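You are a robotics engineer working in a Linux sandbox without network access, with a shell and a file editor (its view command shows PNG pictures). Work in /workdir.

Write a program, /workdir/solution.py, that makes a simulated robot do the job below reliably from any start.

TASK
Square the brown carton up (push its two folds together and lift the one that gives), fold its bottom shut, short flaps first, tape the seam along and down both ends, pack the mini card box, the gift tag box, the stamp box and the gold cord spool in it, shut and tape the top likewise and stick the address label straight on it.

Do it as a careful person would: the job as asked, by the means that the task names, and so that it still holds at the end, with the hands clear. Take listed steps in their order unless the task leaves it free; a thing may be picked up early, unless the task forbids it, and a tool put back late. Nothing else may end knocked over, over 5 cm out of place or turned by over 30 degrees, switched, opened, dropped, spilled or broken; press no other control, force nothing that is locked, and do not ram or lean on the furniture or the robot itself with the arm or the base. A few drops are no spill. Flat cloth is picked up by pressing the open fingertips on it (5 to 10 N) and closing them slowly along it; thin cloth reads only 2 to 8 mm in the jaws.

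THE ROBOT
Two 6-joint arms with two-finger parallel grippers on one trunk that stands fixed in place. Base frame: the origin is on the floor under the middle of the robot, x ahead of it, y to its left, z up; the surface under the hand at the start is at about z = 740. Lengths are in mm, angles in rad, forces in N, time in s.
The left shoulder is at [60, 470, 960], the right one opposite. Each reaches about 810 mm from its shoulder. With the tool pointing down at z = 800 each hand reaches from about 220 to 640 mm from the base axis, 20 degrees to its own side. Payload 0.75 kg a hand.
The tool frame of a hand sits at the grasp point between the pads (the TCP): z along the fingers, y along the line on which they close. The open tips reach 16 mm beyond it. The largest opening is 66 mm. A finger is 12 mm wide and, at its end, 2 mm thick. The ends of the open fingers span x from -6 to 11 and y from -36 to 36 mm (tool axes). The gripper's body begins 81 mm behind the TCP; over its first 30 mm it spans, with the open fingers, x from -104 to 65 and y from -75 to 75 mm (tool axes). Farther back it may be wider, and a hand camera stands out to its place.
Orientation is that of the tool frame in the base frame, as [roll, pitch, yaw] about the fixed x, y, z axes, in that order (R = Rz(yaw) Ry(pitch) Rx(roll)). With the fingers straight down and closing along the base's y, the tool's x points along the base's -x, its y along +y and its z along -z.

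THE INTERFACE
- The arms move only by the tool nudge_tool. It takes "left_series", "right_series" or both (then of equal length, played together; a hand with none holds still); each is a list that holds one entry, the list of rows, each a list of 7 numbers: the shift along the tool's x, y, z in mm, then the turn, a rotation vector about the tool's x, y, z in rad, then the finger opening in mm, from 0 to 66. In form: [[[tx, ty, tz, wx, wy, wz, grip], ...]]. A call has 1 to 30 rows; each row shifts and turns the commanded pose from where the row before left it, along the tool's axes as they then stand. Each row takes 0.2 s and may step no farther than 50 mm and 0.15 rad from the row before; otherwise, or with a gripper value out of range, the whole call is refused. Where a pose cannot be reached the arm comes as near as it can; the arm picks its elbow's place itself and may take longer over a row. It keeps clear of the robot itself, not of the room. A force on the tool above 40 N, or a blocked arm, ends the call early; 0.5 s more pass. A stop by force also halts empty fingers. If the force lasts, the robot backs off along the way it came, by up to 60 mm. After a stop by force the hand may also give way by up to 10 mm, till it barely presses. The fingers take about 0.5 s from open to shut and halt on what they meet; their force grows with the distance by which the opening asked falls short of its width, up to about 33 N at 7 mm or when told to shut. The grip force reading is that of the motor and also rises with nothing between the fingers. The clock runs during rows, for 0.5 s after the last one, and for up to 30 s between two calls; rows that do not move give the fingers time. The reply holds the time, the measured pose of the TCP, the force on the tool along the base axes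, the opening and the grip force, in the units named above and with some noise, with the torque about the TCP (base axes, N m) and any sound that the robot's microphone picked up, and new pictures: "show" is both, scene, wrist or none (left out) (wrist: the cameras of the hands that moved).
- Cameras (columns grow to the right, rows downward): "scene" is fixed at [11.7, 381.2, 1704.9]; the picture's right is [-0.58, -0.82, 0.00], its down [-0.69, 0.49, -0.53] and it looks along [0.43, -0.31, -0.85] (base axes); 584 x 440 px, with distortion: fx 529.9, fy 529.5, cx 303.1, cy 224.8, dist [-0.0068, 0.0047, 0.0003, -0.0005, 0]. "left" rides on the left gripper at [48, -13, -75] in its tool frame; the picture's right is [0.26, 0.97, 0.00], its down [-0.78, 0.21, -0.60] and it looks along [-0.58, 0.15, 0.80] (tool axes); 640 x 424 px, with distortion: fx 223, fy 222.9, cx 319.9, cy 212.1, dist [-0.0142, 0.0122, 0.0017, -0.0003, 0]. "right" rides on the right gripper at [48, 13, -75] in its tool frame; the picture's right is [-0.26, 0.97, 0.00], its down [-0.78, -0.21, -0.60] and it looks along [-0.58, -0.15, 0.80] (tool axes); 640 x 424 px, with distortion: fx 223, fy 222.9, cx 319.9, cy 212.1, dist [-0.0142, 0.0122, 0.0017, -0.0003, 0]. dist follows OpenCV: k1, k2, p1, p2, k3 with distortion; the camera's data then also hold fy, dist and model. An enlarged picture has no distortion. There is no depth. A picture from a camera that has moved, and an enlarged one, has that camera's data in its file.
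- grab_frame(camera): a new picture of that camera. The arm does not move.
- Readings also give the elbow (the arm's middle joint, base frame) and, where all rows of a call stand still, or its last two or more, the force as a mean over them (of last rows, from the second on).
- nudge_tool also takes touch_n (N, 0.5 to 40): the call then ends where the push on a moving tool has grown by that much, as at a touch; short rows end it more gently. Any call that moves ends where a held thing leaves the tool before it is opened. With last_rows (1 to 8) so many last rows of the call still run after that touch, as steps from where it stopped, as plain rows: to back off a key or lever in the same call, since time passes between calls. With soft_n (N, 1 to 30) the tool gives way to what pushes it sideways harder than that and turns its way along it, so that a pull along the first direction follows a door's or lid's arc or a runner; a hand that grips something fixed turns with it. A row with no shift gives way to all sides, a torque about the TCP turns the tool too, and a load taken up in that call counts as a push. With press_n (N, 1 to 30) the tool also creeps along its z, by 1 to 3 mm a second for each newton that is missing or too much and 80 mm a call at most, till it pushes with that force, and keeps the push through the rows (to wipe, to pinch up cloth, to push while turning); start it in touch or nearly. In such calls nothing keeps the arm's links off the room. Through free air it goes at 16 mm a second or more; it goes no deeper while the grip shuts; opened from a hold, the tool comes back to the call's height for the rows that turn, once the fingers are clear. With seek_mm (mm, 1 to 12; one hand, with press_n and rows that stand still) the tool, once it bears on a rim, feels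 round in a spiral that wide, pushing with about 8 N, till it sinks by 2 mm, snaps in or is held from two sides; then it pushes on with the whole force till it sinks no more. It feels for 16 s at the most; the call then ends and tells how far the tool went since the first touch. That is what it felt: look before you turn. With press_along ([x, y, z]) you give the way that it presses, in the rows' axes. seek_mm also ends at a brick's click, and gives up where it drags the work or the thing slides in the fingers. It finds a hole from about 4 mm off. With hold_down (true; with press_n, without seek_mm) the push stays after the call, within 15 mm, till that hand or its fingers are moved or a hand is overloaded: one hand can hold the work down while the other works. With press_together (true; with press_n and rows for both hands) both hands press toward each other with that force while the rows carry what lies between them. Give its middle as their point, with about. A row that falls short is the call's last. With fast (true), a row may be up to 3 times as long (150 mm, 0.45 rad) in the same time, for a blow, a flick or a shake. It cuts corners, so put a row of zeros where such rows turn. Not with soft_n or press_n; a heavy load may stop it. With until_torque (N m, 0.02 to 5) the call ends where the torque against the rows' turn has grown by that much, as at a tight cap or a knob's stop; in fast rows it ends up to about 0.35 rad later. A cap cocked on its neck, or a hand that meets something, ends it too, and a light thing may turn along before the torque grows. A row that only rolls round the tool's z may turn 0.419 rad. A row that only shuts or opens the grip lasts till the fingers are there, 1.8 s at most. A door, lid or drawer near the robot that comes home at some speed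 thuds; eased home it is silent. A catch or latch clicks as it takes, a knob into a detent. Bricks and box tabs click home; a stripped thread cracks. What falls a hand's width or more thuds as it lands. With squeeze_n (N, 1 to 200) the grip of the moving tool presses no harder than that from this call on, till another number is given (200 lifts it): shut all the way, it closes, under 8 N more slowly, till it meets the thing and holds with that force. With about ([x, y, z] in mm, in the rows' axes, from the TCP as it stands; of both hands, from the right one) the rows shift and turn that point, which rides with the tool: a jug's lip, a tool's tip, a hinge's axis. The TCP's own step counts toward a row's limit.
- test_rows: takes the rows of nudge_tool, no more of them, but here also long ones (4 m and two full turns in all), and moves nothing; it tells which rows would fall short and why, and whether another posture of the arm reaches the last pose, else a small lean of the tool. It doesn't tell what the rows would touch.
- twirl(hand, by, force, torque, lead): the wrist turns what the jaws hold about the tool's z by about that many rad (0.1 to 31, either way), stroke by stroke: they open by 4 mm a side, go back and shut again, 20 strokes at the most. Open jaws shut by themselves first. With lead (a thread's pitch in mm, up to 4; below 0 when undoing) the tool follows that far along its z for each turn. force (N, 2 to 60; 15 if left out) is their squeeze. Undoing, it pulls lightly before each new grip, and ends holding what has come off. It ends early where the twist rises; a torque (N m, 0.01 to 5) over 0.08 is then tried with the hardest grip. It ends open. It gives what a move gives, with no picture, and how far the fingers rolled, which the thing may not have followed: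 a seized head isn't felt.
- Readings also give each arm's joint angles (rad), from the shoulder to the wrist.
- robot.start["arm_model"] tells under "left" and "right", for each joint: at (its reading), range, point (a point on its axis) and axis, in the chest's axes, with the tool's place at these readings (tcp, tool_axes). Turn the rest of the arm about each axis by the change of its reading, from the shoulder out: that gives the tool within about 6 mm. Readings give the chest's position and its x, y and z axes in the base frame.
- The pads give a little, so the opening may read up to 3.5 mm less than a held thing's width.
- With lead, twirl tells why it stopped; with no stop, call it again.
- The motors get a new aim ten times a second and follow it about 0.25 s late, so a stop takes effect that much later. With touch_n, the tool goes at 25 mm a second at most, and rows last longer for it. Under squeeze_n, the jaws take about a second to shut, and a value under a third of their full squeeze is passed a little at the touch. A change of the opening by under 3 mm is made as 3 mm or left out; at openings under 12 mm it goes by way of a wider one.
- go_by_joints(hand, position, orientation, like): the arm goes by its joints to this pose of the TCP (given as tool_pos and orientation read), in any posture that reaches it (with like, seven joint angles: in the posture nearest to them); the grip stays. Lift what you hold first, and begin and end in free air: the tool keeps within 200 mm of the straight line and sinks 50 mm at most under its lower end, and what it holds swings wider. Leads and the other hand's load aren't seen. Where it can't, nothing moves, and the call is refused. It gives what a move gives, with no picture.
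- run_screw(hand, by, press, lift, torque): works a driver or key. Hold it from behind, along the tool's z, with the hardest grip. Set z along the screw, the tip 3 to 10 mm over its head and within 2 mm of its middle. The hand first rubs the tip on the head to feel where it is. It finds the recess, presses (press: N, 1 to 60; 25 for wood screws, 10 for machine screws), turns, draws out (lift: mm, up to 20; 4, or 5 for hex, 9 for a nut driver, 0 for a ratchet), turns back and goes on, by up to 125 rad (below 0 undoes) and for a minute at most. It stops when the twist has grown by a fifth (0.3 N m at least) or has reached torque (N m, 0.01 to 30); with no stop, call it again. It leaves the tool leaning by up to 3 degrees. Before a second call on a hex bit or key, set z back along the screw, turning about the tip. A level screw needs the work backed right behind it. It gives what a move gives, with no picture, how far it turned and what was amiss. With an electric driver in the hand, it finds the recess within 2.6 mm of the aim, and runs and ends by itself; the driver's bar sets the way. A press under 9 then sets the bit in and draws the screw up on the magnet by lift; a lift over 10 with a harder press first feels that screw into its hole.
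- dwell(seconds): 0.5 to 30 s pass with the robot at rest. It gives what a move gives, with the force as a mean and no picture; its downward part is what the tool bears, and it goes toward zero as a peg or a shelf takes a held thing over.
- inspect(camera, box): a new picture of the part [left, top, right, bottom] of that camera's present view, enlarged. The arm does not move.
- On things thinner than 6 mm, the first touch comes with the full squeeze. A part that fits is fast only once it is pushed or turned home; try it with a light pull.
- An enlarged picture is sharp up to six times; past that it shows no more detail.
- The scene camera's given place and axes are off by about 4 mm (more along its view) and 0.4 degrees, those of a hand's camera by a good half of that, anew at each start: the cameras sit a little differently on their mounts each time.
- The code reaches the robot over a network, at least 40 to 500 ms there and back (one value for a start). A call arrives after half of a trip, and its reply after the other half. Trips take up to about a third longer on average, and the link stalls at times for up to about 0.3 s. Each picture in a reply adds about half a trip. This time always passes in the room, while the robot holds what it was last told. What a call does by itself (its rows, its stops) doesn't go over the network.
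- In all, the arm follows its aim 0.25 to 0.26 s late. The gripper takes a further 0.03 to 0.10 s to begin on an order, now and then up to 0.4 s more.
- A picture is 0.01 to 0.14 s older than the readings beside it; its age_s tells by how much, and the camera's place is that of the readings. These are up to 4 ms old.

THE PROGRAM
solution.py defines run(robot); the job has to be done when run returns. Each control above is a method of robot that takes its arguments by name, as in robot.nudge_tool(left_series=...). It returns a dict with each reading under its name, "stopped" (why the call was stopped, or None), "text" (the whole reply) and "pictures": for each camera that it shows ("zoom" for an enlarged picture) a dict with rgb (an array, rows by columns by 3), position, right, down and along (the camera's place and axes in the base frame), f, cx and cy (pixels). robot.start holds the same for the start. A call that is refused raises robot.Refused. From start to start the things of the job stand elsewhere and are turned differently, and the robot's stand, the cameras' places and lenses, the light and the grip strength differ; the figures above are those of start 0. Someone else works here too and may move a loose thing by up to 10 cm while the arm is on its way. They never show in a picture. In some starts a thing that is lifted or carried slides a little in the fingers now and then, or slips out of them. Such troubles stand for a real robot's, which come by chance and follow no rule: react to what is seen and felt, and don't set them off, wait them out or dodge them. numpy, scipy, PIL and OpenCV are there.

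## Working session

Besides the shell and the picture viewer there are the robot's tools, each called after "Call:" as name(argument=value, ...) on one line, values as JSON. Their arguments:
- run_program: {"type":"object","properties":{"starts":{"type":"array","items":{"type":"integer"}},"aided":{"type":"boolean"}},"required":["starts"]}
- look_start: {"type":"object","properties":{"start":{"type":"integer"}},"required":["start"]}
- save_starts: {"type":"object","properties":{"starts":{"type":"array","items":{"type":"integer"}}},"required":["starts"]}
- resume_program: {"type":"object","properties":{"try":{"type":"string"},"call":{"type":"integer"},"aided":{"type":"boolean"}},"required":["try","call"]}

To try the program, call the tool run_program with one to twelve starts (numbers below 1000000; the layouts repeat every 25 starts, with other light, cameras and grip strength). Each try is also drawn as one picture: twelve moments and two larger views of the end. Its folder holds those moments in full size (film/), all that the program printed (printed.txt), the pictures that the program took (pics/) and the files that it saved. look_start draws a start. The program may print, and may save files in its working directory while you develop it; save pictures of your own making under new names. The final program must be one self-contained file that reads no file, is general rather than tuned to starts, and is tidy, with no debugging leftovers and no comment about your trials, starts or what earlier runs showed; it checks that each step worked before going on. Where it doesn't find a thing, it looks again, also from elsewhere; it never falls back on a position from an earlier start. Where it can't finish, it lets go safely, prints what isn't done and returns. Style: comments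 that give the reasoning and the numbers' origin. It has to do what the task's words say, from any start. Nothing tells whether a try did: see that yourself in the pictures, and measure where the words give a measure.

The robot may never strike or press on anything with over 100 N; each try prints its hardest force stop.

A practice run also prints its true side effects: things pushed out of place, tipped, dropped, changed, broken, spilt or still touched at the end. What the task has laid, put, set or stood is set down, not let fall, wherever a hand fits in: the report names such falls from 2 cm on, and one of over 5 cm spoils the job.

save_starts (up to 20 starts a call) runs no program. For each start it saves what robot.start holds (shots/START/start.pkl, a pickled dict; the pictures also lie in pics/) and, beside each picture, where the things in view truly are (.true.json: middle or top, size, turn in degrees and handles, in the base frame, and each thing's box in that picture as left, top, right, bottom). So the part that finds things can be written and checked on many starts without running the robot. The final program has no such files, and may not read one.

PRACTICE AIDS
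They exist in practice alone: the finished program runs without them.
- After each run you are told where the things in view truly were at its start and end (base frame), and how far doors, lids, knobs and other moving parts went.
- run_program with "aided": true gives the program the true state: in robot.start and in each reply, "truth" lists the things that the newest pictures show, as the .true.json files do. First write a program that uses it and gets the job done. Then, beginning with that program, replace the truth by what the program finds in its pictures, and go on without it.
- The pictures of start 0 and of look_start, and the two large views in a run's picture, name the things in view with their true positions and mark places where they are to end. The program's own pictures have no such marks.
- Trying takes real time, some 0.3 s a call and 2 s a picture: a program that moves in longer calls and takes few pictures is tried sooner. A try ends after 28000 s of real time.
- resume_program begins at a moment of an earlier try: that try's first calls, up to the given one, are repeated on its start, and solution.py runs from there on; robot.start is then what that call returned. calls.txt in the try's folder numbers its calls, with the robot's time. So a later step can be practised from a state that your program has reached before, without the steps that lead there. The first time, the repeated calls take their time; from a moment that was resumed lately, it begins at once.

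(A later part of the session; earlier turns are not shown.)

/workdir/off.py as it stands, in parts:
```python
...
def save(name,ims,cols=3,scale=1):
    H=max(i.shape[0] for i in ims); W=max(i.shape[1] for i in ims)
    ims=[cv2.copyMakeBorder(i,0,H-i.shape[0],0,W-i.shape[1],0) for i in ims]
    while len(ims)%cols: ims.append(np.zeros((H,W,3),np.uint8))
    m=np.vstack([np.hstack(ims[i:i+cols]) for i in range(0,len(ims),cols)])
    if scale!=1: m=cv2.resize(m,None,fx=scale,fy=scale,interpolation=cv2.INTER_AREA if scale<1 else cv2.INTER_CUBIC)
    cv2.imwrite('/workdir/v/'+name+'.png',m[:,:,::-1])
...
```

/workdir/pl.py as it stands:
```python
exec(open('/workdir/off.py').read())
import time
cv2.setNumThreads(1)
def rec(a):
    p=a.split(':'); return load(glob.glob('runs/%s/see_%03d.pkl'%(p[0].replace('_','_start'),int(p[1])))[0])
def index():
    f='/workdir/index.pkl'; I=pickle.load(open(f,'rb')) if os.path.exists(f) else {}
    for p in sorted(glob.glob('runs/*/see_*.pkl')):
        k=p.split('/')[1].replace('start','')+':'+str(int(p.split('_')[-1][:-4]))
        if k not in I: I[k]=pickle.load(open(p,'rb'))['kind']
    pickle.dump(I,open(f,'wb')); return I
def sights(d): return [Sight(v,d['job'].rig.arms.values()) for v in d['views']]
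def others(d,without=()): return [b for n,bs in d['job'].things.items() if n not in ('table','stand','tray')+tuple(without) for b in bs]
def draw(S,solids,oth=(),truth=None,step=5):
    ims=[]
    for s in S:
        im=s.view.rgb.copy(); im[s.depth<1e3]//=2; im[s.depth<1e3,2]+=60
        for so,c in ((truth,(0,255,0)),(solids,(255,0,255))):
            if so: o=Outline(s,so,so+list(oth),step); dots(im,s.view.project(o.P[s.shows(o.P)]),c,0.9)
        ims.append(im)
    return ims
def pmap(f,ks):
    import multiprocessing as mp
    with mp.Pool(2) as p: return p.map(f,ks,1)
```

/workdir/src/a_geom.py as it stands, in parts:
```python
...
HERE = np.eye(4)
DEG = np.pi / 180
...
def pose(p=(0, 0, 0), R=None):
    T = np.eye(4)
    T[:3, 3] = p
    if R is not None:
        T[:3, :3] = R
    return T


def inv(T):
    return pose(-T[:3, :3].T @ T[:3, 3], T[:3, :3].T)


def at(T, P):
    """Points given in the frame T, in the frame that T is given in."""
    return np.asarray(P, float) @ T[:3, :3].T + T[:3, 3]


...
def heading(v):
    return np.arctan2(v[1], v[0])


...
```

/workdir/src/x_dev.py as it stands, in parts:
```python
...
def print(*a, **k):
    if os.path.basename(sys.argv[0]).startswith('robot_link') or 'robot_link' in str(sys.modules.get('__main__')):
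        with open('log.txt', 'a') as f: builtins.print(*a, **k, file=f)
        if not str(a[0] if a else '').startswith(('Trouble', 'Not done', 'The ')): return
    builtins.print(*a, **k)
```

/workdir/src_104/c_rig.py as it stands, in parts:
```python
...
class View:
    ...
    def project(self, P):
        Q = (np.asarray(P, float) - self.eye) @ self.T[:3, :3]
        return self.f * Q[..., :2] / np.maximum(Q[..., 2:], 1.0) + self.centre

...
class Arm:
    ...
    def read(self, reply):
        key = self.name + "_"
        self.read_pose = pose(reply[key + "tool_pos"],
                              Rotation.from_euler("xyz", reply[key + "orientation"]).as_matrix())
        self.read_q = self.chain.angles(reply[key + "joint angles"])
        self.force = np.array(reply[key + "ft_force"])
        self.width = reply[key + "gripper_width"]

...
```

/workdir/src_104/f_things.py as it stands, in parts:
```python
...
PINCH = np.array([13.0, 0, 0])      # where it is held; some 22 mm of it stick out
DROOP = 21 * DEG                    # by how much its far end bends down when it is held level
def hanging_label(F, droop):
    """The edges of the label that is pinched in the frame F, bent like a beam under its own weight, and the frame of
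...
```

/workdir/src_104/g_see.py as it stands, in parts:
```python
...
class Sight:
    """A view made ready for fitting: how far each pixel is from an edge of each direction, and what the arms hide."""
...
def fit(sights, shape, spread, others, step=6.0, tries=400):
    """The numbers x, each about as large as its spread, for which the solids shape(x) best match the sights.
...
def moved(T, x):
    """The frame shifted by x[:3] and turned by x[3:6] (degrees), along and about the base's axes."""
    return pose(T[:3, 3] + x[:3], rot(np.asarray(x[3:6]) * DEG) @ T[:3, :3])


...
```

```bash
cd /workdir; cat > lab.py <<'EOF'
# lab.py run:NNN ... : held label, model (green) and fit (red) over the pictures
exec(open('/workdir/pl.py').read())
ims=[]
for a in sys.argv[1:]:
    d=rec(a); j=d['job']; right=j.rig.right
    F, droop = right.aim @ inv(j.grip) @ pose(PINCH), DROOP * np.cos(j.label_plan[0] * DEG)
    hanging=lambda x: hanging_label(F @ moved(HERE, x), droop + x[6] * DEG)
    S=[Sight(v,j.rig.arms.values()) for v in d['views']]
    fits=[fit(S, lambda x: hanging(x)[0], w*np.array([6, 6, 2, 2, 2, 5, 6]), [], 10.0) for w in (1,2,3)]
    for f in fits: print(a,np.round(f[0],1),round(f[1]),round(f[2],2))
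    t=d['truth'].get('address label'); print(t and (np.round(at(inv(F),t['centre'])),t['yaw'],t['tilt']), heading(F[:3,1])/DEG)
    for v in d['views']:
        im=v.rgb.copy()
        for x,col in ((np.zeros(7),(0,255,0)),(max(fits,key=lambda f:f[1])[0],(255,0,0))):
            for T,h in hanging(x)[0]:
                p=v.project(at(T,[-h,h])).astype(int); cv2.line(im,tuple(map(int,p[0])),tuple(map(int,p[1])),col,1)
        ims.append(im)
save('a',ims,2,1.0)
EOF
python3 lab.py 105_226:683 105_226:687
```

```text
105_226:683 [-0.1  0.3  0.7 -0.6 -1.   0.2 -1. ] 68 0.53
105_226:683 [-4.3  0.   0.9 -1.1 -1.6  1.6  1. ] 68 0.53
105_226:683 [25.2 -2.   3.8  2.5  0.4 -5.8 -8.3] 95 0.61
(array([43.,  1., -8.]), -127.0, 49) 53.44267955494648
105_226:687 [ 0.3  0.6  0.4 -0.4 -1.   0.5 -1.3] 69 0.53
105_226:687 [ 27.6 -10.7   3.8   1.   -0.1  -7.8  -5.6] 101 0.62
105_226:687 [ 28.2 -12.3   4.5   1.3   0.5  -7.5  -6. ] 101 0.62
(array([43.,  1., -8.]), -126.0, 49) 53.44267955494648
```

View /workdir/v/a.png

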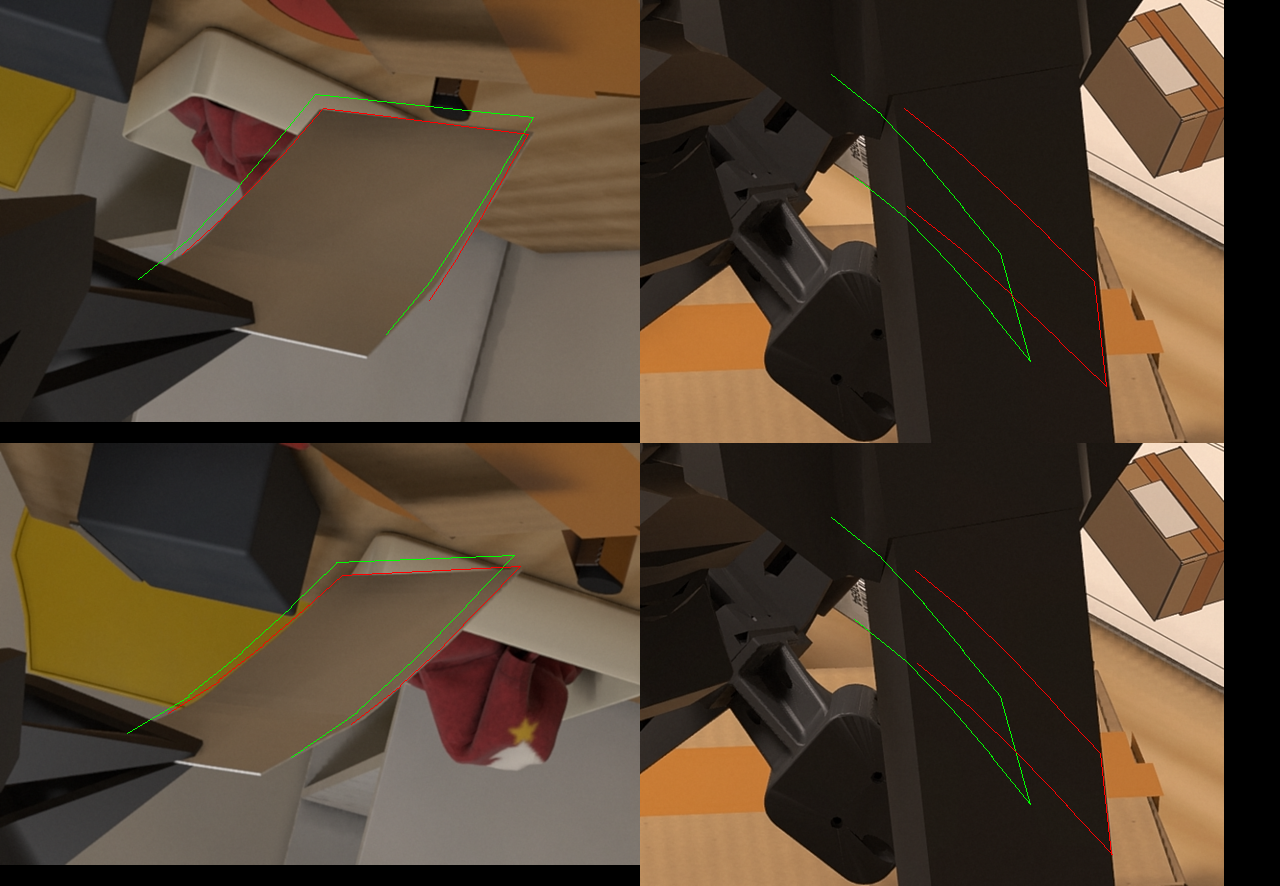

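```bash
cd /workdir && wc -l src/*.py
```

```text
   135 src/a_geom.py
    89 src/b_kin.py
   289 src/c_rig.py
   192 src/d_cal.py
   218 src/e_plan.py
   228 src/f_things.py
   340 src/g_see.py
  1273 src/h_job.py
    34 src/x_cal.py
    81 src/x_dev.py
    34 src/x_exp.py
     7 src/x_main.py
    32 src/x_sag.py
   105 src/x_truth.py
  3057 total
```

```bash
cd /workdir && grep -n "def \|^class " src/g_see.py src/h_job.py src/e_plan.py src/b_kin.py
```

```text
src/g_see.py:15:def stroke(angle, reach):
src/g_see.py:22:def find_edges(rgb):
src/g_see.py:39:class Sight:
src/g_see.py:42:    def __init__(self, view, arms):
src/g_see.py:57:    def coloured(self, tone, colour):
src/g_see.py:63:    def tones(self, P):
src/g_see.py:66:    def shows(self, P):
src/g_see.py:70:    def normals(self, P, along):
src/g_see.py:75:    def misses(self, P, normal, turn):
src/g_see.py:85:def solid_edges(half, eye, step):
src/g_see.py:87:    def spaced(reach):
src/g_see.py:103:def unhidden(P, eye, solids):
src/g_see.py:121:class Outline:
src/g_see.py:124:    def __init__(self, sight, solids, screens, step):
src/g_see.py:137:    def points(self, solids):
src/g_see.py:141:    def across(self):
src/g_see.py:147:    def hits(self, P=None, within=1.5):
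src/g_see.py:153:    def score(self, P=None, within=1.5):
src/g_see.py:159:def fit(sights, shape, spread, others, step=6.0, tries=400):
src/g_see.py:180:        def varied(xs):
src/g_see.py:183:        def best(xs, number, within):
src/g_see.py:202:def moved(T, x):
src/g_see.py:207:def search(sights, thing, T, reach, step):
src/g_see.py:223:def colour_share(sights, T, patches, others):
src/g_see.py:235:def match(sights, thing, T, others, reach, step=6.0):
src/g_see.py:246:def find(*where):
src/g_see.py:252:def fit_carton(sights, guess, others):
src/g_see.py:254:    def refined(carton, tries):
src/g_see.py:255:        def varied(x):
src/g_see.py:289:def carton_tracks(sights, carton):
src/g_see.py:291:    def shape(x):
src/g_see.py:303:def search_carton(sights, guesses, others, reach):
src/g_see.py:315:def tape_gaps(sights, carton, others):
src/h_job.py:21:def flap_torque(wall, degrees):
src/h_job.py:26:def pinning(C, R, y=-128.5, z=BOARD + 1.5):
src/h_job.py:31:def lifting(C, choice, pressed=False):
src/h_job.py:44:def pinching(frame, pitch, slant, side):
src/h_job.py:49:def label_place(S, slant):
src/h_job.py:54:def laying(S, pitch, slant, side):
src/h_job.py:64:def dabbing(L, R, spots):
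src/h_job.py:73:class Workplace:
src/h_job.py:76:    def __init__(self, robot):
src/h_job.py:92:    def scene(self, carton=None, without=(), more=(), other=None, stubs=()):
src/h_job.py:103:    def pick(self, hand, options, path, scenes, what, width=0.0, steady=True):
src/h_job.py:111:    def travel(self, rest=0, **poses):
src/h_job.py:125:    def ran(self, through):
src/h_job.py:129:    def move(self, **how):
src/h_job.py:132:    def approach(self, **poses):
src/h_job.py:138:    def withdraw(self, **distances):
src/h_job.py:143:    def spots(self, wanted, cartons):
src/h_job.py:149:        def cost(place):
src/h_job.py:157:    def vantage(self, hand, target, bearing, elevation=46, distance=410):
src/h_job.py:161:        def viewing(choice):
src/h_job.py:170:    def look_from(self, **poses):
src/h_job.py:175:    def sights(self, cameras, points, around=0.0):
src/h_job.py:180:    def screens(self, *without):
src/h_job.py:185:    def corners(self, *names):
src/h_job.py:188:    def locate(self, hand, names, reaches=(30, 150, 320, 320)):
src/h_job.py:206:    def unmoved(self, name, sights):
src/h_job.py:221:    def confirm(self):
src/h_job.py:224:    def seek_carton(self, reach=140):
src/h_job.py:236:    def see_carton(self, right=(-112,)):
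src/h_job.py:255:    def survey(self):
src/h_job.py:284:class Folding(Workplace):
src/h_job.py:289:    def plan_square(self, C):
src/h_job.py:294:        def holding(R):
src/h_job.py:310:    def make_room(self):
src/h_job.py:319:        def rate(F):
src/h_job.py:347:        def touching(hand, R, up=0.0):
src/h_job.py:365:    def square_up(self):
src/h_job.py:377:        def outside(out, heights):
src/h_job.py:381:        def reached(out, heights, speed):
src/h_job.py:408:    def unpin(self, C):
src/h_job.py:432:    def facing(self, pair, *cartons):
src/h_job.py:437:    def roll(self):
src/h_job.py:452:        def lying(place):
src/h_job.py:468:        def holding(hand, choice, off=0.0):
src/h_job.py:499:    def steer(self, spots, states, walls):
src/h_job.py:522:    def stand_up(self):
src/h_job.py:528:        def raising(place):
src/h_job.py:538:    def swing(self, wanted, bearing, slack=1.0):
src/h_job.py:544:        def swinging(place):
src/h_job.py:557:    def pinch(self, wall, asides, cartons):
src/h_job.py:559:        def path(choice):
src/h_job.py:566:    def push(self, wall, asides, cartons):
src/h_job.py:571:        def path(choice):
src/h_job.py:583:    def bear(self, wall, asides, cartons):
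src/h_job.py:585:        def path(choice):
src/h_job.py:592:    def plan(self, tasks, cartons, walls):
src/h_job.py:607:    def bend(self, *alternatives):
src/h_job.py:643:    def let_go(self, paths, walls):
src/h_job.py:649:    def face_robot(self, slack):
src/h_job.py:653:    def flare(self):
src/h_job.py:666:    def plan_short(self, hand, held, first, second):
src/h_job.py:682:        def pushing(choice):
src/h_job.py:699:    def fold_short(self, hand, deep):
src/h_job.py:737:    def crease_long(self):
src/h_job.py:742:        def folding(hand, wait=0, asides=(0, -20, 20)):
src/h_job.py:769:    def hold_shut(self):
src/h_job.py:795:class Packing(Folding):
src/h_job.py:800:    def grasp(self, arm, name, take, grip, way, squeeze):
src/h_job.py:811:    def feel(self):
src/h_job.py:815:    def carry(self, balls):
src/h_job.py:818:    def forget_held(self):
src/h_job.py:825:    def put_back(self):
src/h_job.py:839:    def plan_gun(self, G, tilts=(0, -5, -10)):
src/h_job.py:843:        def raising(choice, shares=(0.33, 0.65)):
src/h_job.py:855:    def bend_wrist(self, flipped):
src/h_job.py:864:    def take_gun(self):
src/h_job.py:885:    def see_held_gun(self):
src/h_job.py:890:        def slipped(x):
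src/h_job.py:906:    def seam_frame(self):
src/h_job.py:911:    def gun_aim(self, along, up, elevation, push_along=0.0, push_up=0.0):
src/h_job.py:922:    def tape(self):
src/h_job.py:933:        def go(*stops, speed=40):
src/h_job.py:936:        def measure(*stops):
src/h_job.py:940:        def aim(*stops):
src/h_job.py:944:        def lay(*stops, speed=40, fresh=False):
src/h_job.py:987:    def seal(self):
src/h_job.py:1014:    def pack(self, name):
src/h_job.py:1024:        def carrying(choice):
src/h_job.py:1066:    def take_label(self):
src/h_job.py:1072:        def taking(pitch, slant, side):
src/h_job.py:1099:    def dab(self, arm, poses):
src/h_job.py:1106:    def label_error(self):
src/h_job.py:1111:        def hanging(x):
src/h_job.py:1130:    def lay_label(self):
src/h_job.py:1155:    def see_label(self):
src/h_job.py:1164:    def press_label(self):
src/h_job.py:1186:class Job(Packing):
src/h_job.py:1189:    def back_off(self):
src/h_job.py:1206:    def recover(self, keep=None):
src/h_job.py:1216:    def next_step(self):
src/h_job.py:1243:    def undone(self):
src/h_job.py:1252:    def attempt(self, action, *arguments):
src/h_job.py:1262:    def work(self):
src/e_plan.py:8:def tip_pose(point, R):
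src/e_plan.py:13:def box(T, low, high):
src/e_plan.py:19:def cylinder(T, radius, low, high):
src/e_plan.py:24:def placed(T, solids):
src/e_plan.py:28:def box_corners(boxes):
src/e_plan.py:33:def hand_balls(width, side):
src/e_plan.py:49:def arm_balls(arm, Q, width=None, laden=True):
src/e_plan.py:66:class Obstacles:
src/e_plan.py:69:    def __init__(self, boxes, other=None):
src/e_plan.py:74:    def beside(self, other):
src/e_plan.py:79:    def distance(self, P):
src/e_plan.py:90:    def crowding(self, balls):
src/e_plan.py:96:def leans(z, spread, step=10):
src/e_plan.py:103:def stances(z, spread, closing=None, step=10):
src/e_plan.py:111:def gripping(normal):
src/e_plan.py:119:def strain(arm, q):
src/e_plan.py:127:def within_reach(arm, T, shift):
src/e_plan.py:133:def choose(arm, options, path, scenes, width=None, limit=12.0, steady=True):
src/e_plan.py:141:    def rate(k, T):
src/e_plan.py:169:def choose_both(arms, tasks, scenes, width=None, limit=12.0):
src/e_plan.py:184:def route(arm, goal, scene):
src/e_plan.py:191:    def free(a, b):
src/e_plan.py:196:    def length(*postures):
src/b_kin.py:2:class Chain:
src/b_kin.py:9:    def __init__(self, model, chest):
src/b_kin.py:23:    def angles(self, reading):
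src/b_kin.py:26:    def reading(self, q):
src/b_kin.py:29:    def links(self, q):
src/b_kin.py:40:    def forward(self, q):
src/b_kin.py:43:    def jacobian(self, q):
src/b_kin.py:48:    def inverse(self, T, near=None, flip=None):
src/b_kin.py:69:    def weight(self, q, load=None):
src/b_kin.py:86:    def room(self, q):
```

```bash
cd /workdir && cat src/g_see.py
```

```text
# ---------------------------------------------------------------------------
# Seeing. The carton has nearly the table's colour, so things are measured by their edges: a model of boxes
# and cylinders is moved till its visible edges lie on edges in the pictures.
# ---------------------------------------------------------------------------
# Shares of a model's edges that lie on edges of the picture: a true match has about 0.75, chance gives 0.2.
SURE, FOUND, GONE = 0.62, 0.48, 0.33
TURNS = 12      # directions into which edges are sorted
# Bounds on log(red / green) and on log(blue / green). The cameras' colour casts shift these by less than 0.1.
COLOURS = {"blue": (-9, -0.1, 0.2, 9), "green": (-9, -0.35, -9, -0.15), "red": (0.6, 9, -0.4, 9),
           "amber": (0.26, 0.7, -9, -0.52), "brown": (0.08, 0.36, -0.6, -0.17), "grey": (-0.22, 0.14, -0.16, 0.2),
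           "white": (-0.2, 0.2, -0.17, 0.2), "dark": (-0.25, 0.16, -0.16, 0.25)}


def stroke(angle, reach):
    """Filter that averages along a line."""
    v, u = np.mgrid[-reach:reach + 1, -reach:reach + 1]
    weight = np.maximum(0, 1 - np.abs(v * np.cos(angle) - u * np.sin(angle))) * (np.hypot(u, v) <= reach + 0.3)
    return (weight / weight.sum()).astype(np.float32)


def find_edges(rgb):
    """For each direction across an edge, the pixels on such edges. Wood grain and shadows are soft and are left out."""
    tone = cv2.GaussianBlur(np.sqrt(rgb.astype(np.float32) + 60), (0, 0), 0.7)
    tone -= cv2.GaussianBlur(tone, (0, 0), 2.2)
    du, dv = (cv2.Sobel(tone, -1, *order, scale=1 / 8) for order in ((1, 0), (0, 1)))
    angles = np.arange(TURNS) * np.pi / TURNS
    slopes = []
    for a in angles:
        slope = cv2.filter2D(cv2.addWeighted(du, np.cos(a), dv, np.sin(a), 0), -1, stroke(a + np.pi / 2, 5))
        slopes.append(cv2.sqrt(cv2.transform(slope * slope, np.ones((1, 3)))))
    steepest = np.max(slopes, 0)
    floor = np.maximum(np.maximum(0.7 * steepest, 0.45 * cv2.dilate(steepest, np.ones((7, 7)))),
                       2.2 * np.median(steepest[::4, ::4]))
    return [(slope >= cv2.dilate(slope, (stroke(a, 2) > 0.08).astype(np.uint8))) & (slope > floor)
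            for a, slope in zip(angles, slopes)]


class Sight:
    """A view made ready for fitting: how far each pixel is from an edge of each direction, and what the arms hide."""

    def __init__(self, view, arms):
        self.view = view
        self.apart = np.vstack([cv2.distanceTransform(np.uint8(~e), cv2.DIST_L2, cv2.DIST_MASK_PRECISE)
                                for e in find_edges(view.rgb)]) ** 2
        self.depth = np.full(view.rgb.shape[:2], 1e4, np.float32)
        bodies = [arm_balls(arm, arm.q, arm.width, laden=False) for arm in arms]
        balls = np.vstack([np.c_[at(inv(view.T), middles[0]), radii] for middles, radii, _ in bodies])
        for x, y, z, radius in balls[np.argsort(-balls[:, 2])]:
            if z > radius + 10:
                spot = view.f * np.array([x, y]) / z + view.centre
                cv2.circle(self.depth, tuple(map(int, spot)), int(view.f * (1.15 * radius + 2) / z), z, -1)
        self.depth[:4] = self.depth[-4:] = self.depth[:, :4] = self.depth[:, -4:] = 0
        self.tone = np.log(cv2.GaussianBlur(view.rgb, (0, 0), 1.0).astype(np.float32) + 8)
        self.wood = np.median(np.r_[self.tone[self.coloured(self.tone, "brown"), 1], np.log(130)])

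    def coloured(self, tone, colour):
        red, blue = tone[..., 0] - tone[..., 1], tone[..., 2] - tone[..., 1]
        a, b, c, d = COLOURS[colour]
        like = (red > a) & (red < b) & (blue > c) & (blue < d)
        return like & ((tone[..., 1] > self.wood - 0.1) == (colour == "white")) if colour in ("white", "dark") else like

    def tones(self, P):
        return sample(self.tone, self.view.project(P))

    def shows(self, P):
        """Whether points are in the picture and not behind an arm."""
        return sample(self.depth, self.view.project(P)) > np.abs((P - self.view.eye) @ self.view.T[:3, 2])

    def normals(self, P, along):
        step = self.view.project(P + along) - self.view.project(P)
        angle = np.arctan2(step[:, 0], -step[:, 1])
        return np.c_[np.cos(angle), np.sin(angle)], np.round(angle / np.pi * TURNS) % TURNS

    def misses(self, P, normal, turn):
        """How far (mm) the points are from the nearest edge of their direction: across their own edge, and in all."""
        view = self.view
        uv = np.clip(view.project(P), 2, view.size - 3)
        uv[..., 1] += turn * view.size[1]
        before, behind = sample(self.apart, uv - normal), sample(self.apart, uv + normal)
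        scale = np.maximum((P - view.eye) @ view.T[:3, 2], 1) / view.f
        return (before - behind) / 4 * scale, np.sqrt(np.maximum((before + behind) / 2 - 1.5, 0)) * scale


def solid_edges(half, eye, step):
    """Points on the edges of a box, or on the rims and the outline of a cylinder, and their directions."""
    def spaced(reach):
        count = int(2 * reach / step + 0.5)
        return (np.arange(count) + 0.5) * 2 * reach / max(count, 1) - reach

    if len(half) == 3:
        rows = [(np.roll([s, a * half[k - 2], b * half[k - 1]], k), np.eye(3)[k])
                for k in range(3) for a in (-1, 1) for b in (-1, 1) for s in spaced(half[k])]
    else:
        radius, height = half
        grazing = np.arccos(min(1.0, radius / np.hypot(*eye[:2])))
        rows = [(radius * level(a) + z * Z, level(a + np.pi / 2))
                for a in spaced(np.pi * radius) / radius for z in (-height, height)]
        rows += [(radius * level(heading(eye) + a) + z * Z, Z) for a in (-grazing, grazing) for z in spaced(height)]
    return np.reshape(rows, (-1, 2, 3)).transpose(1, 0, 2)


def unhidden(P, eye, solids):
    """Whether the eye sees the points past the solids; these count as 0.4 mm smaller, lest they hide their edges."""
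    free = np.ones(len(P), bool)
    for T, half in solids:
        p, half = at(inv(T), P), np.maximum(half - 0.4, 0.02)
        d = at(inv(T), eye) - p + 1e-6
        flat = slice(0 if len(half) == 3 else -1, None)
        middle, reach = -p[:, flat] / d[:, flat], half[flat] / np.abs(d[:, flat])
        enter, leave = (middle - reach).max(1), (middle + reach).min(1)
        if len(half) == 2:
            square = (d[:, :2] ** 2).sum(1)
            middle = -(p[:, :2] * d[:, :2]).sum(1) / square
            reach = np.sqrt(np.maximum(middle ** 2 - ((p[:, :2] ** 2).sum(1) - half[0] ** 2) / square, 0))
            enter, leave = np.maximum(enter, middle - reach), np.minimum(leave, middle + reach)
        free &= np.maximum(enter, 0) >= np.minimum(leave, 1)
    return free


class Outline:
    """The edges of some solids that one sight shows past the solids in `screens`."""

    def __init__(self, sight, solids, screens, step):
        eye = sight.view.eye
        pieces = [solid_edges(half, at(inv(T), eye), step) for T, half in solids]
        self.sight, self.owner = sight, np.repeat(np.arange(len(solids)), [piece.shape[1] for piece in pieces])
        self.local, along = np.concatenate(pieces, 1)
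        P = self.points(solids)
        along = np.einsum("nij,nj->ni", np.array([T[:3, :3] for T, _ in solids])[self.owner], along)
        seen = unhidden(P, eye, screens) & ((P - eye) @ sight.view.T[:3, 2] > 20)
        # Where one board goes on from another, no edge shows.
        seen &= sum((np.abs(at(inv(T), P)) < half + 0.5).all(1) for T, half in screens if half[0] == BOARD / 2) < 2
        self.owner, self.local, self.P = self.owner[seen], self.local[seen], P[seen]
        self.normal, self.turn = sight.normals(self.P, along[seen])

    def points(self, solids):
        frames = np.array([T for T, _ in solids])[self.owner]
        return np.einsum("nij,nj->ni", frames[:, :3, :3], self.local) + frames[:, :3, 3]

    def across(self):
        """The directions in which the points have to move by 1 mm to cross their edges by 1 mm in the picture."""
        view = self.sight.view
        slant = ((view.project(self.P) - view.centre) * self.normal).sum(1) / view.f
        return np.c_[self.normal, -slant] @ view.T[:3, :3].T

    def hits(self, P=None, within=1.5):
        """For each point, whether it is in view, and how well (0 to 1) it lies on an edge."""
        P = self.P if P is None else P
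        shown = self.sight.shows(P)
        return shown, shown * np.exp(-0.5 * (self.sight.misses(P, self.normal, self.turn)[1] / within) ** 2)

    def score(self, P=None, within=1.5):
        """Points on edges, less what chance would give."""
        shown, hit = self.hits(P, within)
        return (hit - (0.17 + 0.04 * within) * shown).sum(-1)


def fit(sights, shape, spread, others, step=6.0, tries=400):
    """The numbers x, each about as large as its spread, for which the solids shape(x) best match the sights.

    Random tries are scored, and the best of them are drawn onto the nearest edges with ever less tolerance. With
    several sights, each may also be shifted by some 2 mm, which is what the calibration leaves. Returns x, the score,
    and the share of the visible edges that were found, which tends to 0.4 where few are in view.
    """
    count, dice = len(spread), np.random.default_rng(0)
    spread = np.r_[spread, np.full(3 * len(sights), 2.0 if len(sights) > 1 else 0.01)]
    x = np.zeros(len(spread))       # in units of the spread
    for tolerances in ((10, 7, 5, 3.5, 2.5, 2), (4, 2.5, 1.8, 1.5, 1.5)):
        solids = shape((x * spread)[:count])
        nudged = [shape((x * spread)[:count] + 0.01 * change) for change in np.diag(spread[:count])]
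        outlines, slopes = [Outline(sight, solids, solids + others, step) for sight in sights], []
        for k, outline in enumerate(outlines):
            slope = np.zeros((len(x),) + outline.P.shape)
            slope[:count] = [(outline.points(some) - outline.P) / 0.01 for some in nudged]
            slope[count + 3 * k:count + 3 * k + 3] = spread[-1] * np.eye(3)[:, None]
            slopes.append(slope)
        base = np.r_[x[:count], 0 * x[count:]]

        def varied(xs):
            return [(o, o.P + np.tensordot(xs - base, slope, 1)) for o, slope in zip(outlines, slopes)]

        def best(xs, number, within):
            return xs[np.argsort(0.5 * (xs ** 2).sum(1) - sum(o.score(P, within) for o, P in varied(xs)))[:number]]

        xs = x[None]
        if tries:
            tried = np.pad(dice.normal(size=(tries, count)), ((0, 0), (0, len(x) - count)))
            xs = np.vstack([x, best(tried, 15, 5.0)])
        J = np.vstack([np.einsum("kni,ni->nk", slope, outline.across()) for outline, slope in zip(outlines, slopes)])
        for tolerance in tolerances:
            misses = [(*o.sight.misses(P, o.normal, o.turn), o.sight.shows(P)) for o, P in varied(xs)]
            across, apart, shown = np.concatenate(misses, -1)
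            weighted = J.T * (shown / (1 + (apart / tolerance) ** 2) ** 2 / tolerance ** 2)[:, None]
            xs = xs + np.linalg.solve(weighted @ J + np.eye(len(x)),
                                      weighted @ across[..., None] - xs[..., None])[..., 0]
        x, tries = best(xs, 1, 1.5)[0], 0
    shown, hit = np.concatenate([o.hits(P) for o, P in varied(x)], 1)
    return (x * spread)[:count], sum(o.score(P) for o, P in varied(x)), (hit.sum() + 4) / (shown.sum() + 10)


def moved(T, x):
    """The frame shifted by x[:3] and turned by x[3:6] (degrees), along and about the base's axes."""
    return pose(T[:3, 3] + x[:3], rot(np.asarray(x[3:6]) * DEG) @ T[:3, :3])


def search(sights, thing, T, reach, step):
    """The two likeliest frames of a thing, of those that are T shifted along the table within the reach, and turned."""
    shifts = np.mgrid[-reach:reach + 1:5.0, -reach:reach + 1:5.0, :1].reshape(3, -1, 1).transpose(1, 2, 0)
    found = []
    for turn in thing.turns:
        F = moved(T, [0, 0, 0, 0, 0, turn])
        colours = np.max([[sight.coloured(sight.tones(at(F, P) + shifts), colour).mean(-1)
                           for colour, P in thing.patches.items()] for sight in sights], 0).mean(0)
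        near = colours > 0.7 * colours.max() - 1e-6     # colours are cheap to test, so they sift the places first
        outlines = [Outline(sight, placed(F, thing.solids), placed(F, thing.solids), step) for sight in sights]
        edges = sum(o.score(o.P + shifts[near], 4.0) for o in outlines) / (sum(len(o.P) for o in outlines) + 1)
        like = 0.5 * colours[near] + 2 * edges
        found.append((like.max(), shifted(F, shifts[near][like.argmax(), 0])))
    return [F for _, F in sorted(found, key=lambda pair: -pair[0])[:2]]


def colour_share(sights, T, patches, others):
    """The share of each patch that some sight shows in its colour, of what is in view; the mean of these, or a half if
    none is in view."""
    shares = []
    for colour, points in patches.items():
        P = at(T, points)
        shown = np.array([sight.shows(P) & unhidden(P, sight.view.eye, others) for sight in sights])
        right = shown & [sight.coloured(sight.tones(P), colour) for sight in sights]
        shares += [right.any(0).sum() / shown.any(0).sum()] if shown.any(0).mean() > 0.25 else []
    return np.mean(shares or 0.5)


def match(sights, thing, T, others, reach, step=6.0):
    """The best frame for a thing that lies level, at T or within the reach of it, and the shares of its edges and of
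    its colours that are seen there. Another place has to be clearly better than T."""
    fits = []
    for F in [T] + search(sights, thing, T, reach, step * step / 3.5):
        x, score, share = fit(sights, lambda x: placed(moved(F, x), thing.solids), [5, 5, 2, 0.3, 0.3, 4], others, step)
        colours = colour_share(sights, moved(F, x), thing.patches, others)
        fits.append((max(score, 0) * (0.2 + colours) * (1.15 if F is T else 1), moved(F, x), share, colours))
    return max(fits, key=lambda found: found[0])[1:]


def find(*where):
    """As match, but gives just the frame, or None. The fewer colours agree, the more edges have to."""
    F, share, colours = match(*where)
    return F if share > max(FOUND, 1.1 - colours) else None


def fit_carton(sights, guess, others):
    """The carton near the guess, its score and the share of its edges that were found."""
    def refined(carton, tries):
        def varied(x):
            return carton.but(T=moved(carton.T, x), skew=carton.skew + x[6] * DEG,
                              folds=dict(enumerate(carton.folds[0] + x[7:] * DEG)))

        # How far a step leaves the carton from where it was meant to be: shift, turn, skew and the four folds.
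        if carton.skew < 4 * DEG:
            spread = [8, 8, 1, 0.2, 0.2, 3] + [0.3] * 5
        else:
            spread = [8, 8, 3, 1, 1, 3, 4] + [0.3 if carton.taped[0] else 6] * 4
        x, score, share = fit(sights, lambda x: varied(x).solids(), spread, others, 12.0, tries)
        return varied(x), score, share

    carton, score, share = refined(refined(guess, 400)[0], 200)
    if share < GONE or carton.skew < 45 * DEG or carton.taped[0]:
        return carton, score, share
    # A flap may stand far from where it was expected, so each is tried at all its angles.
    angles = np.arange(-60, 140, 2.5) * DEG
    for wall in (1, 3, 0, 2):
        if wall == 0 and carton.folds[0, [1, 3]].min() > 35 * DEG:
            break       # the long flaps hide the short ones
        flaps = [carton.plate(i, end=end) for i in range(4) for end in (0, 1) if (i, end) != (wall, 0)]
        screens = others + flaps + carton.walls()
        votes = np.zeros(len(angles))
        for sight in sights:
            outline = Outline(sight, [carton.plate(wall, a) for a in angles], screens, 24.0)
            shown, hit = outline.hits(within=2.5)
            votes += np.bincount(outline.owner, hit - 0.3 * shown, len(angles))
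        if votes.max() > 4 + votes[np.abs(angles - carton.folds[0, wall]) < 4 * DEG].max(initial=0):
            other = refined(carton.but(folds={wall: angles[votes.argmax()]}), 0)
            if other[1] > score + 12:
                carton, score, share = other
    return carton, score, share


def carton_tracks(sights, carton):
    """Tracks for the calibration: the middles of the carton's boards, as each single sight shows them."""
    def shape(x):
        return carton.but(T=moved(carton.T, x)).boxes()

    tracks = []
    for k, sight in enumerate(sights):
        x, _, share = fit([sight], shape, [8, 8, 5, 1, 1, 2], [])
        P = np.array([T[:3, 3] for T, _ in shape(x)])
        tracks += [(n, k, *sight.view.project(P[n]), 0.7, carton.boxes()[n][0][2, 3])
                   for n in np.flatnonzero(sight.shows(P)) if share > FOUND]
    return np.reshape(tracks, (-1, 6))


def search_carton(sights, guesses, others, reach):
    """As fit_carton, for a carton that is shaped like one of the guesses but may stand well off its place. The open
    tube looks alike from both ends, so a later guess has to be clearly better than an earlier one."""
    best = None, 0, 0
    for guess in guesses:
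        for F in search(sights, guess.thing(), pose(guess.T[:3, 3]), reach, 40.0):
            found = fit_carton(sights, guess.carried(F), others)
            if found[1] > 1.1 * best[1]:
                best = found
    return best


def tape_gaps(sights, carton, others):
    """At how many of 21 places, along the seam of end 0 and down both walls, the tape is seen to be missing.

    Its redness, log(red / green) + log(red / blue), exceeds that of the board beside it by 0.6 or more on top, and
    still by 0.2 on a wall that is seen against the light. Bare board varies by 0.05.
    """
    top, end = WALL_HALF[1] + BOARD + 1, LONG / 2 + BOARD + 1
    places = np.array([(x, 0, top) for x in np.linspace(-104, 104, 15)]
                      + [(x, 0, top - down) for x in (-end, end) for down in (14, 22, 30)])
    on_top = places[:, 2:] == top
    normals = np.where(on_top, Z, np.sign(places) * X)
    across = np.where(on_top, [-11, 11, -42, 42], [-4, 4, -42, 42])     # two spots on the tape, two beside it
    P = at(carton.T, (places[:, None] + across[..., None] * Y).reshape(-1, 3))
    seen, taped = np.zeros((2, len(places)), bool)
    for sight in sights:
        toward = at(inv(carton.T), sight.view.eye) - places
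        facing = (toward * normals).sum(1) > 0.25 * np.linalg.norm(toward, axis=1)
        shown = facing & (sight.shows(P) & unhidden(P, sight.view.eye, others)).reshape(-1, 4).all(1)
        redness = (sight.tones(P) @ [2, -1, -1]).reshape(-1, 4)
        excess = redness[:, :2].min(1) - redness[:, 2:].mean(1)
        NOTE("  tape", sight.view.name, *np.where(shown, np.round(10 * excess).astype(int).astype(str), "-"))
        seen |= shown
        taped |= shown & (excess > np.where(on_top[:, 0], 0.3, 0.1))
    NOTE("tape", "".join("-.T"[int(a) + int(b)] for a, b in zip(seen, taped)))
    NOTE("tails", tail_lengths(sights, carton))
    return (seen & ~taped).sum()
```

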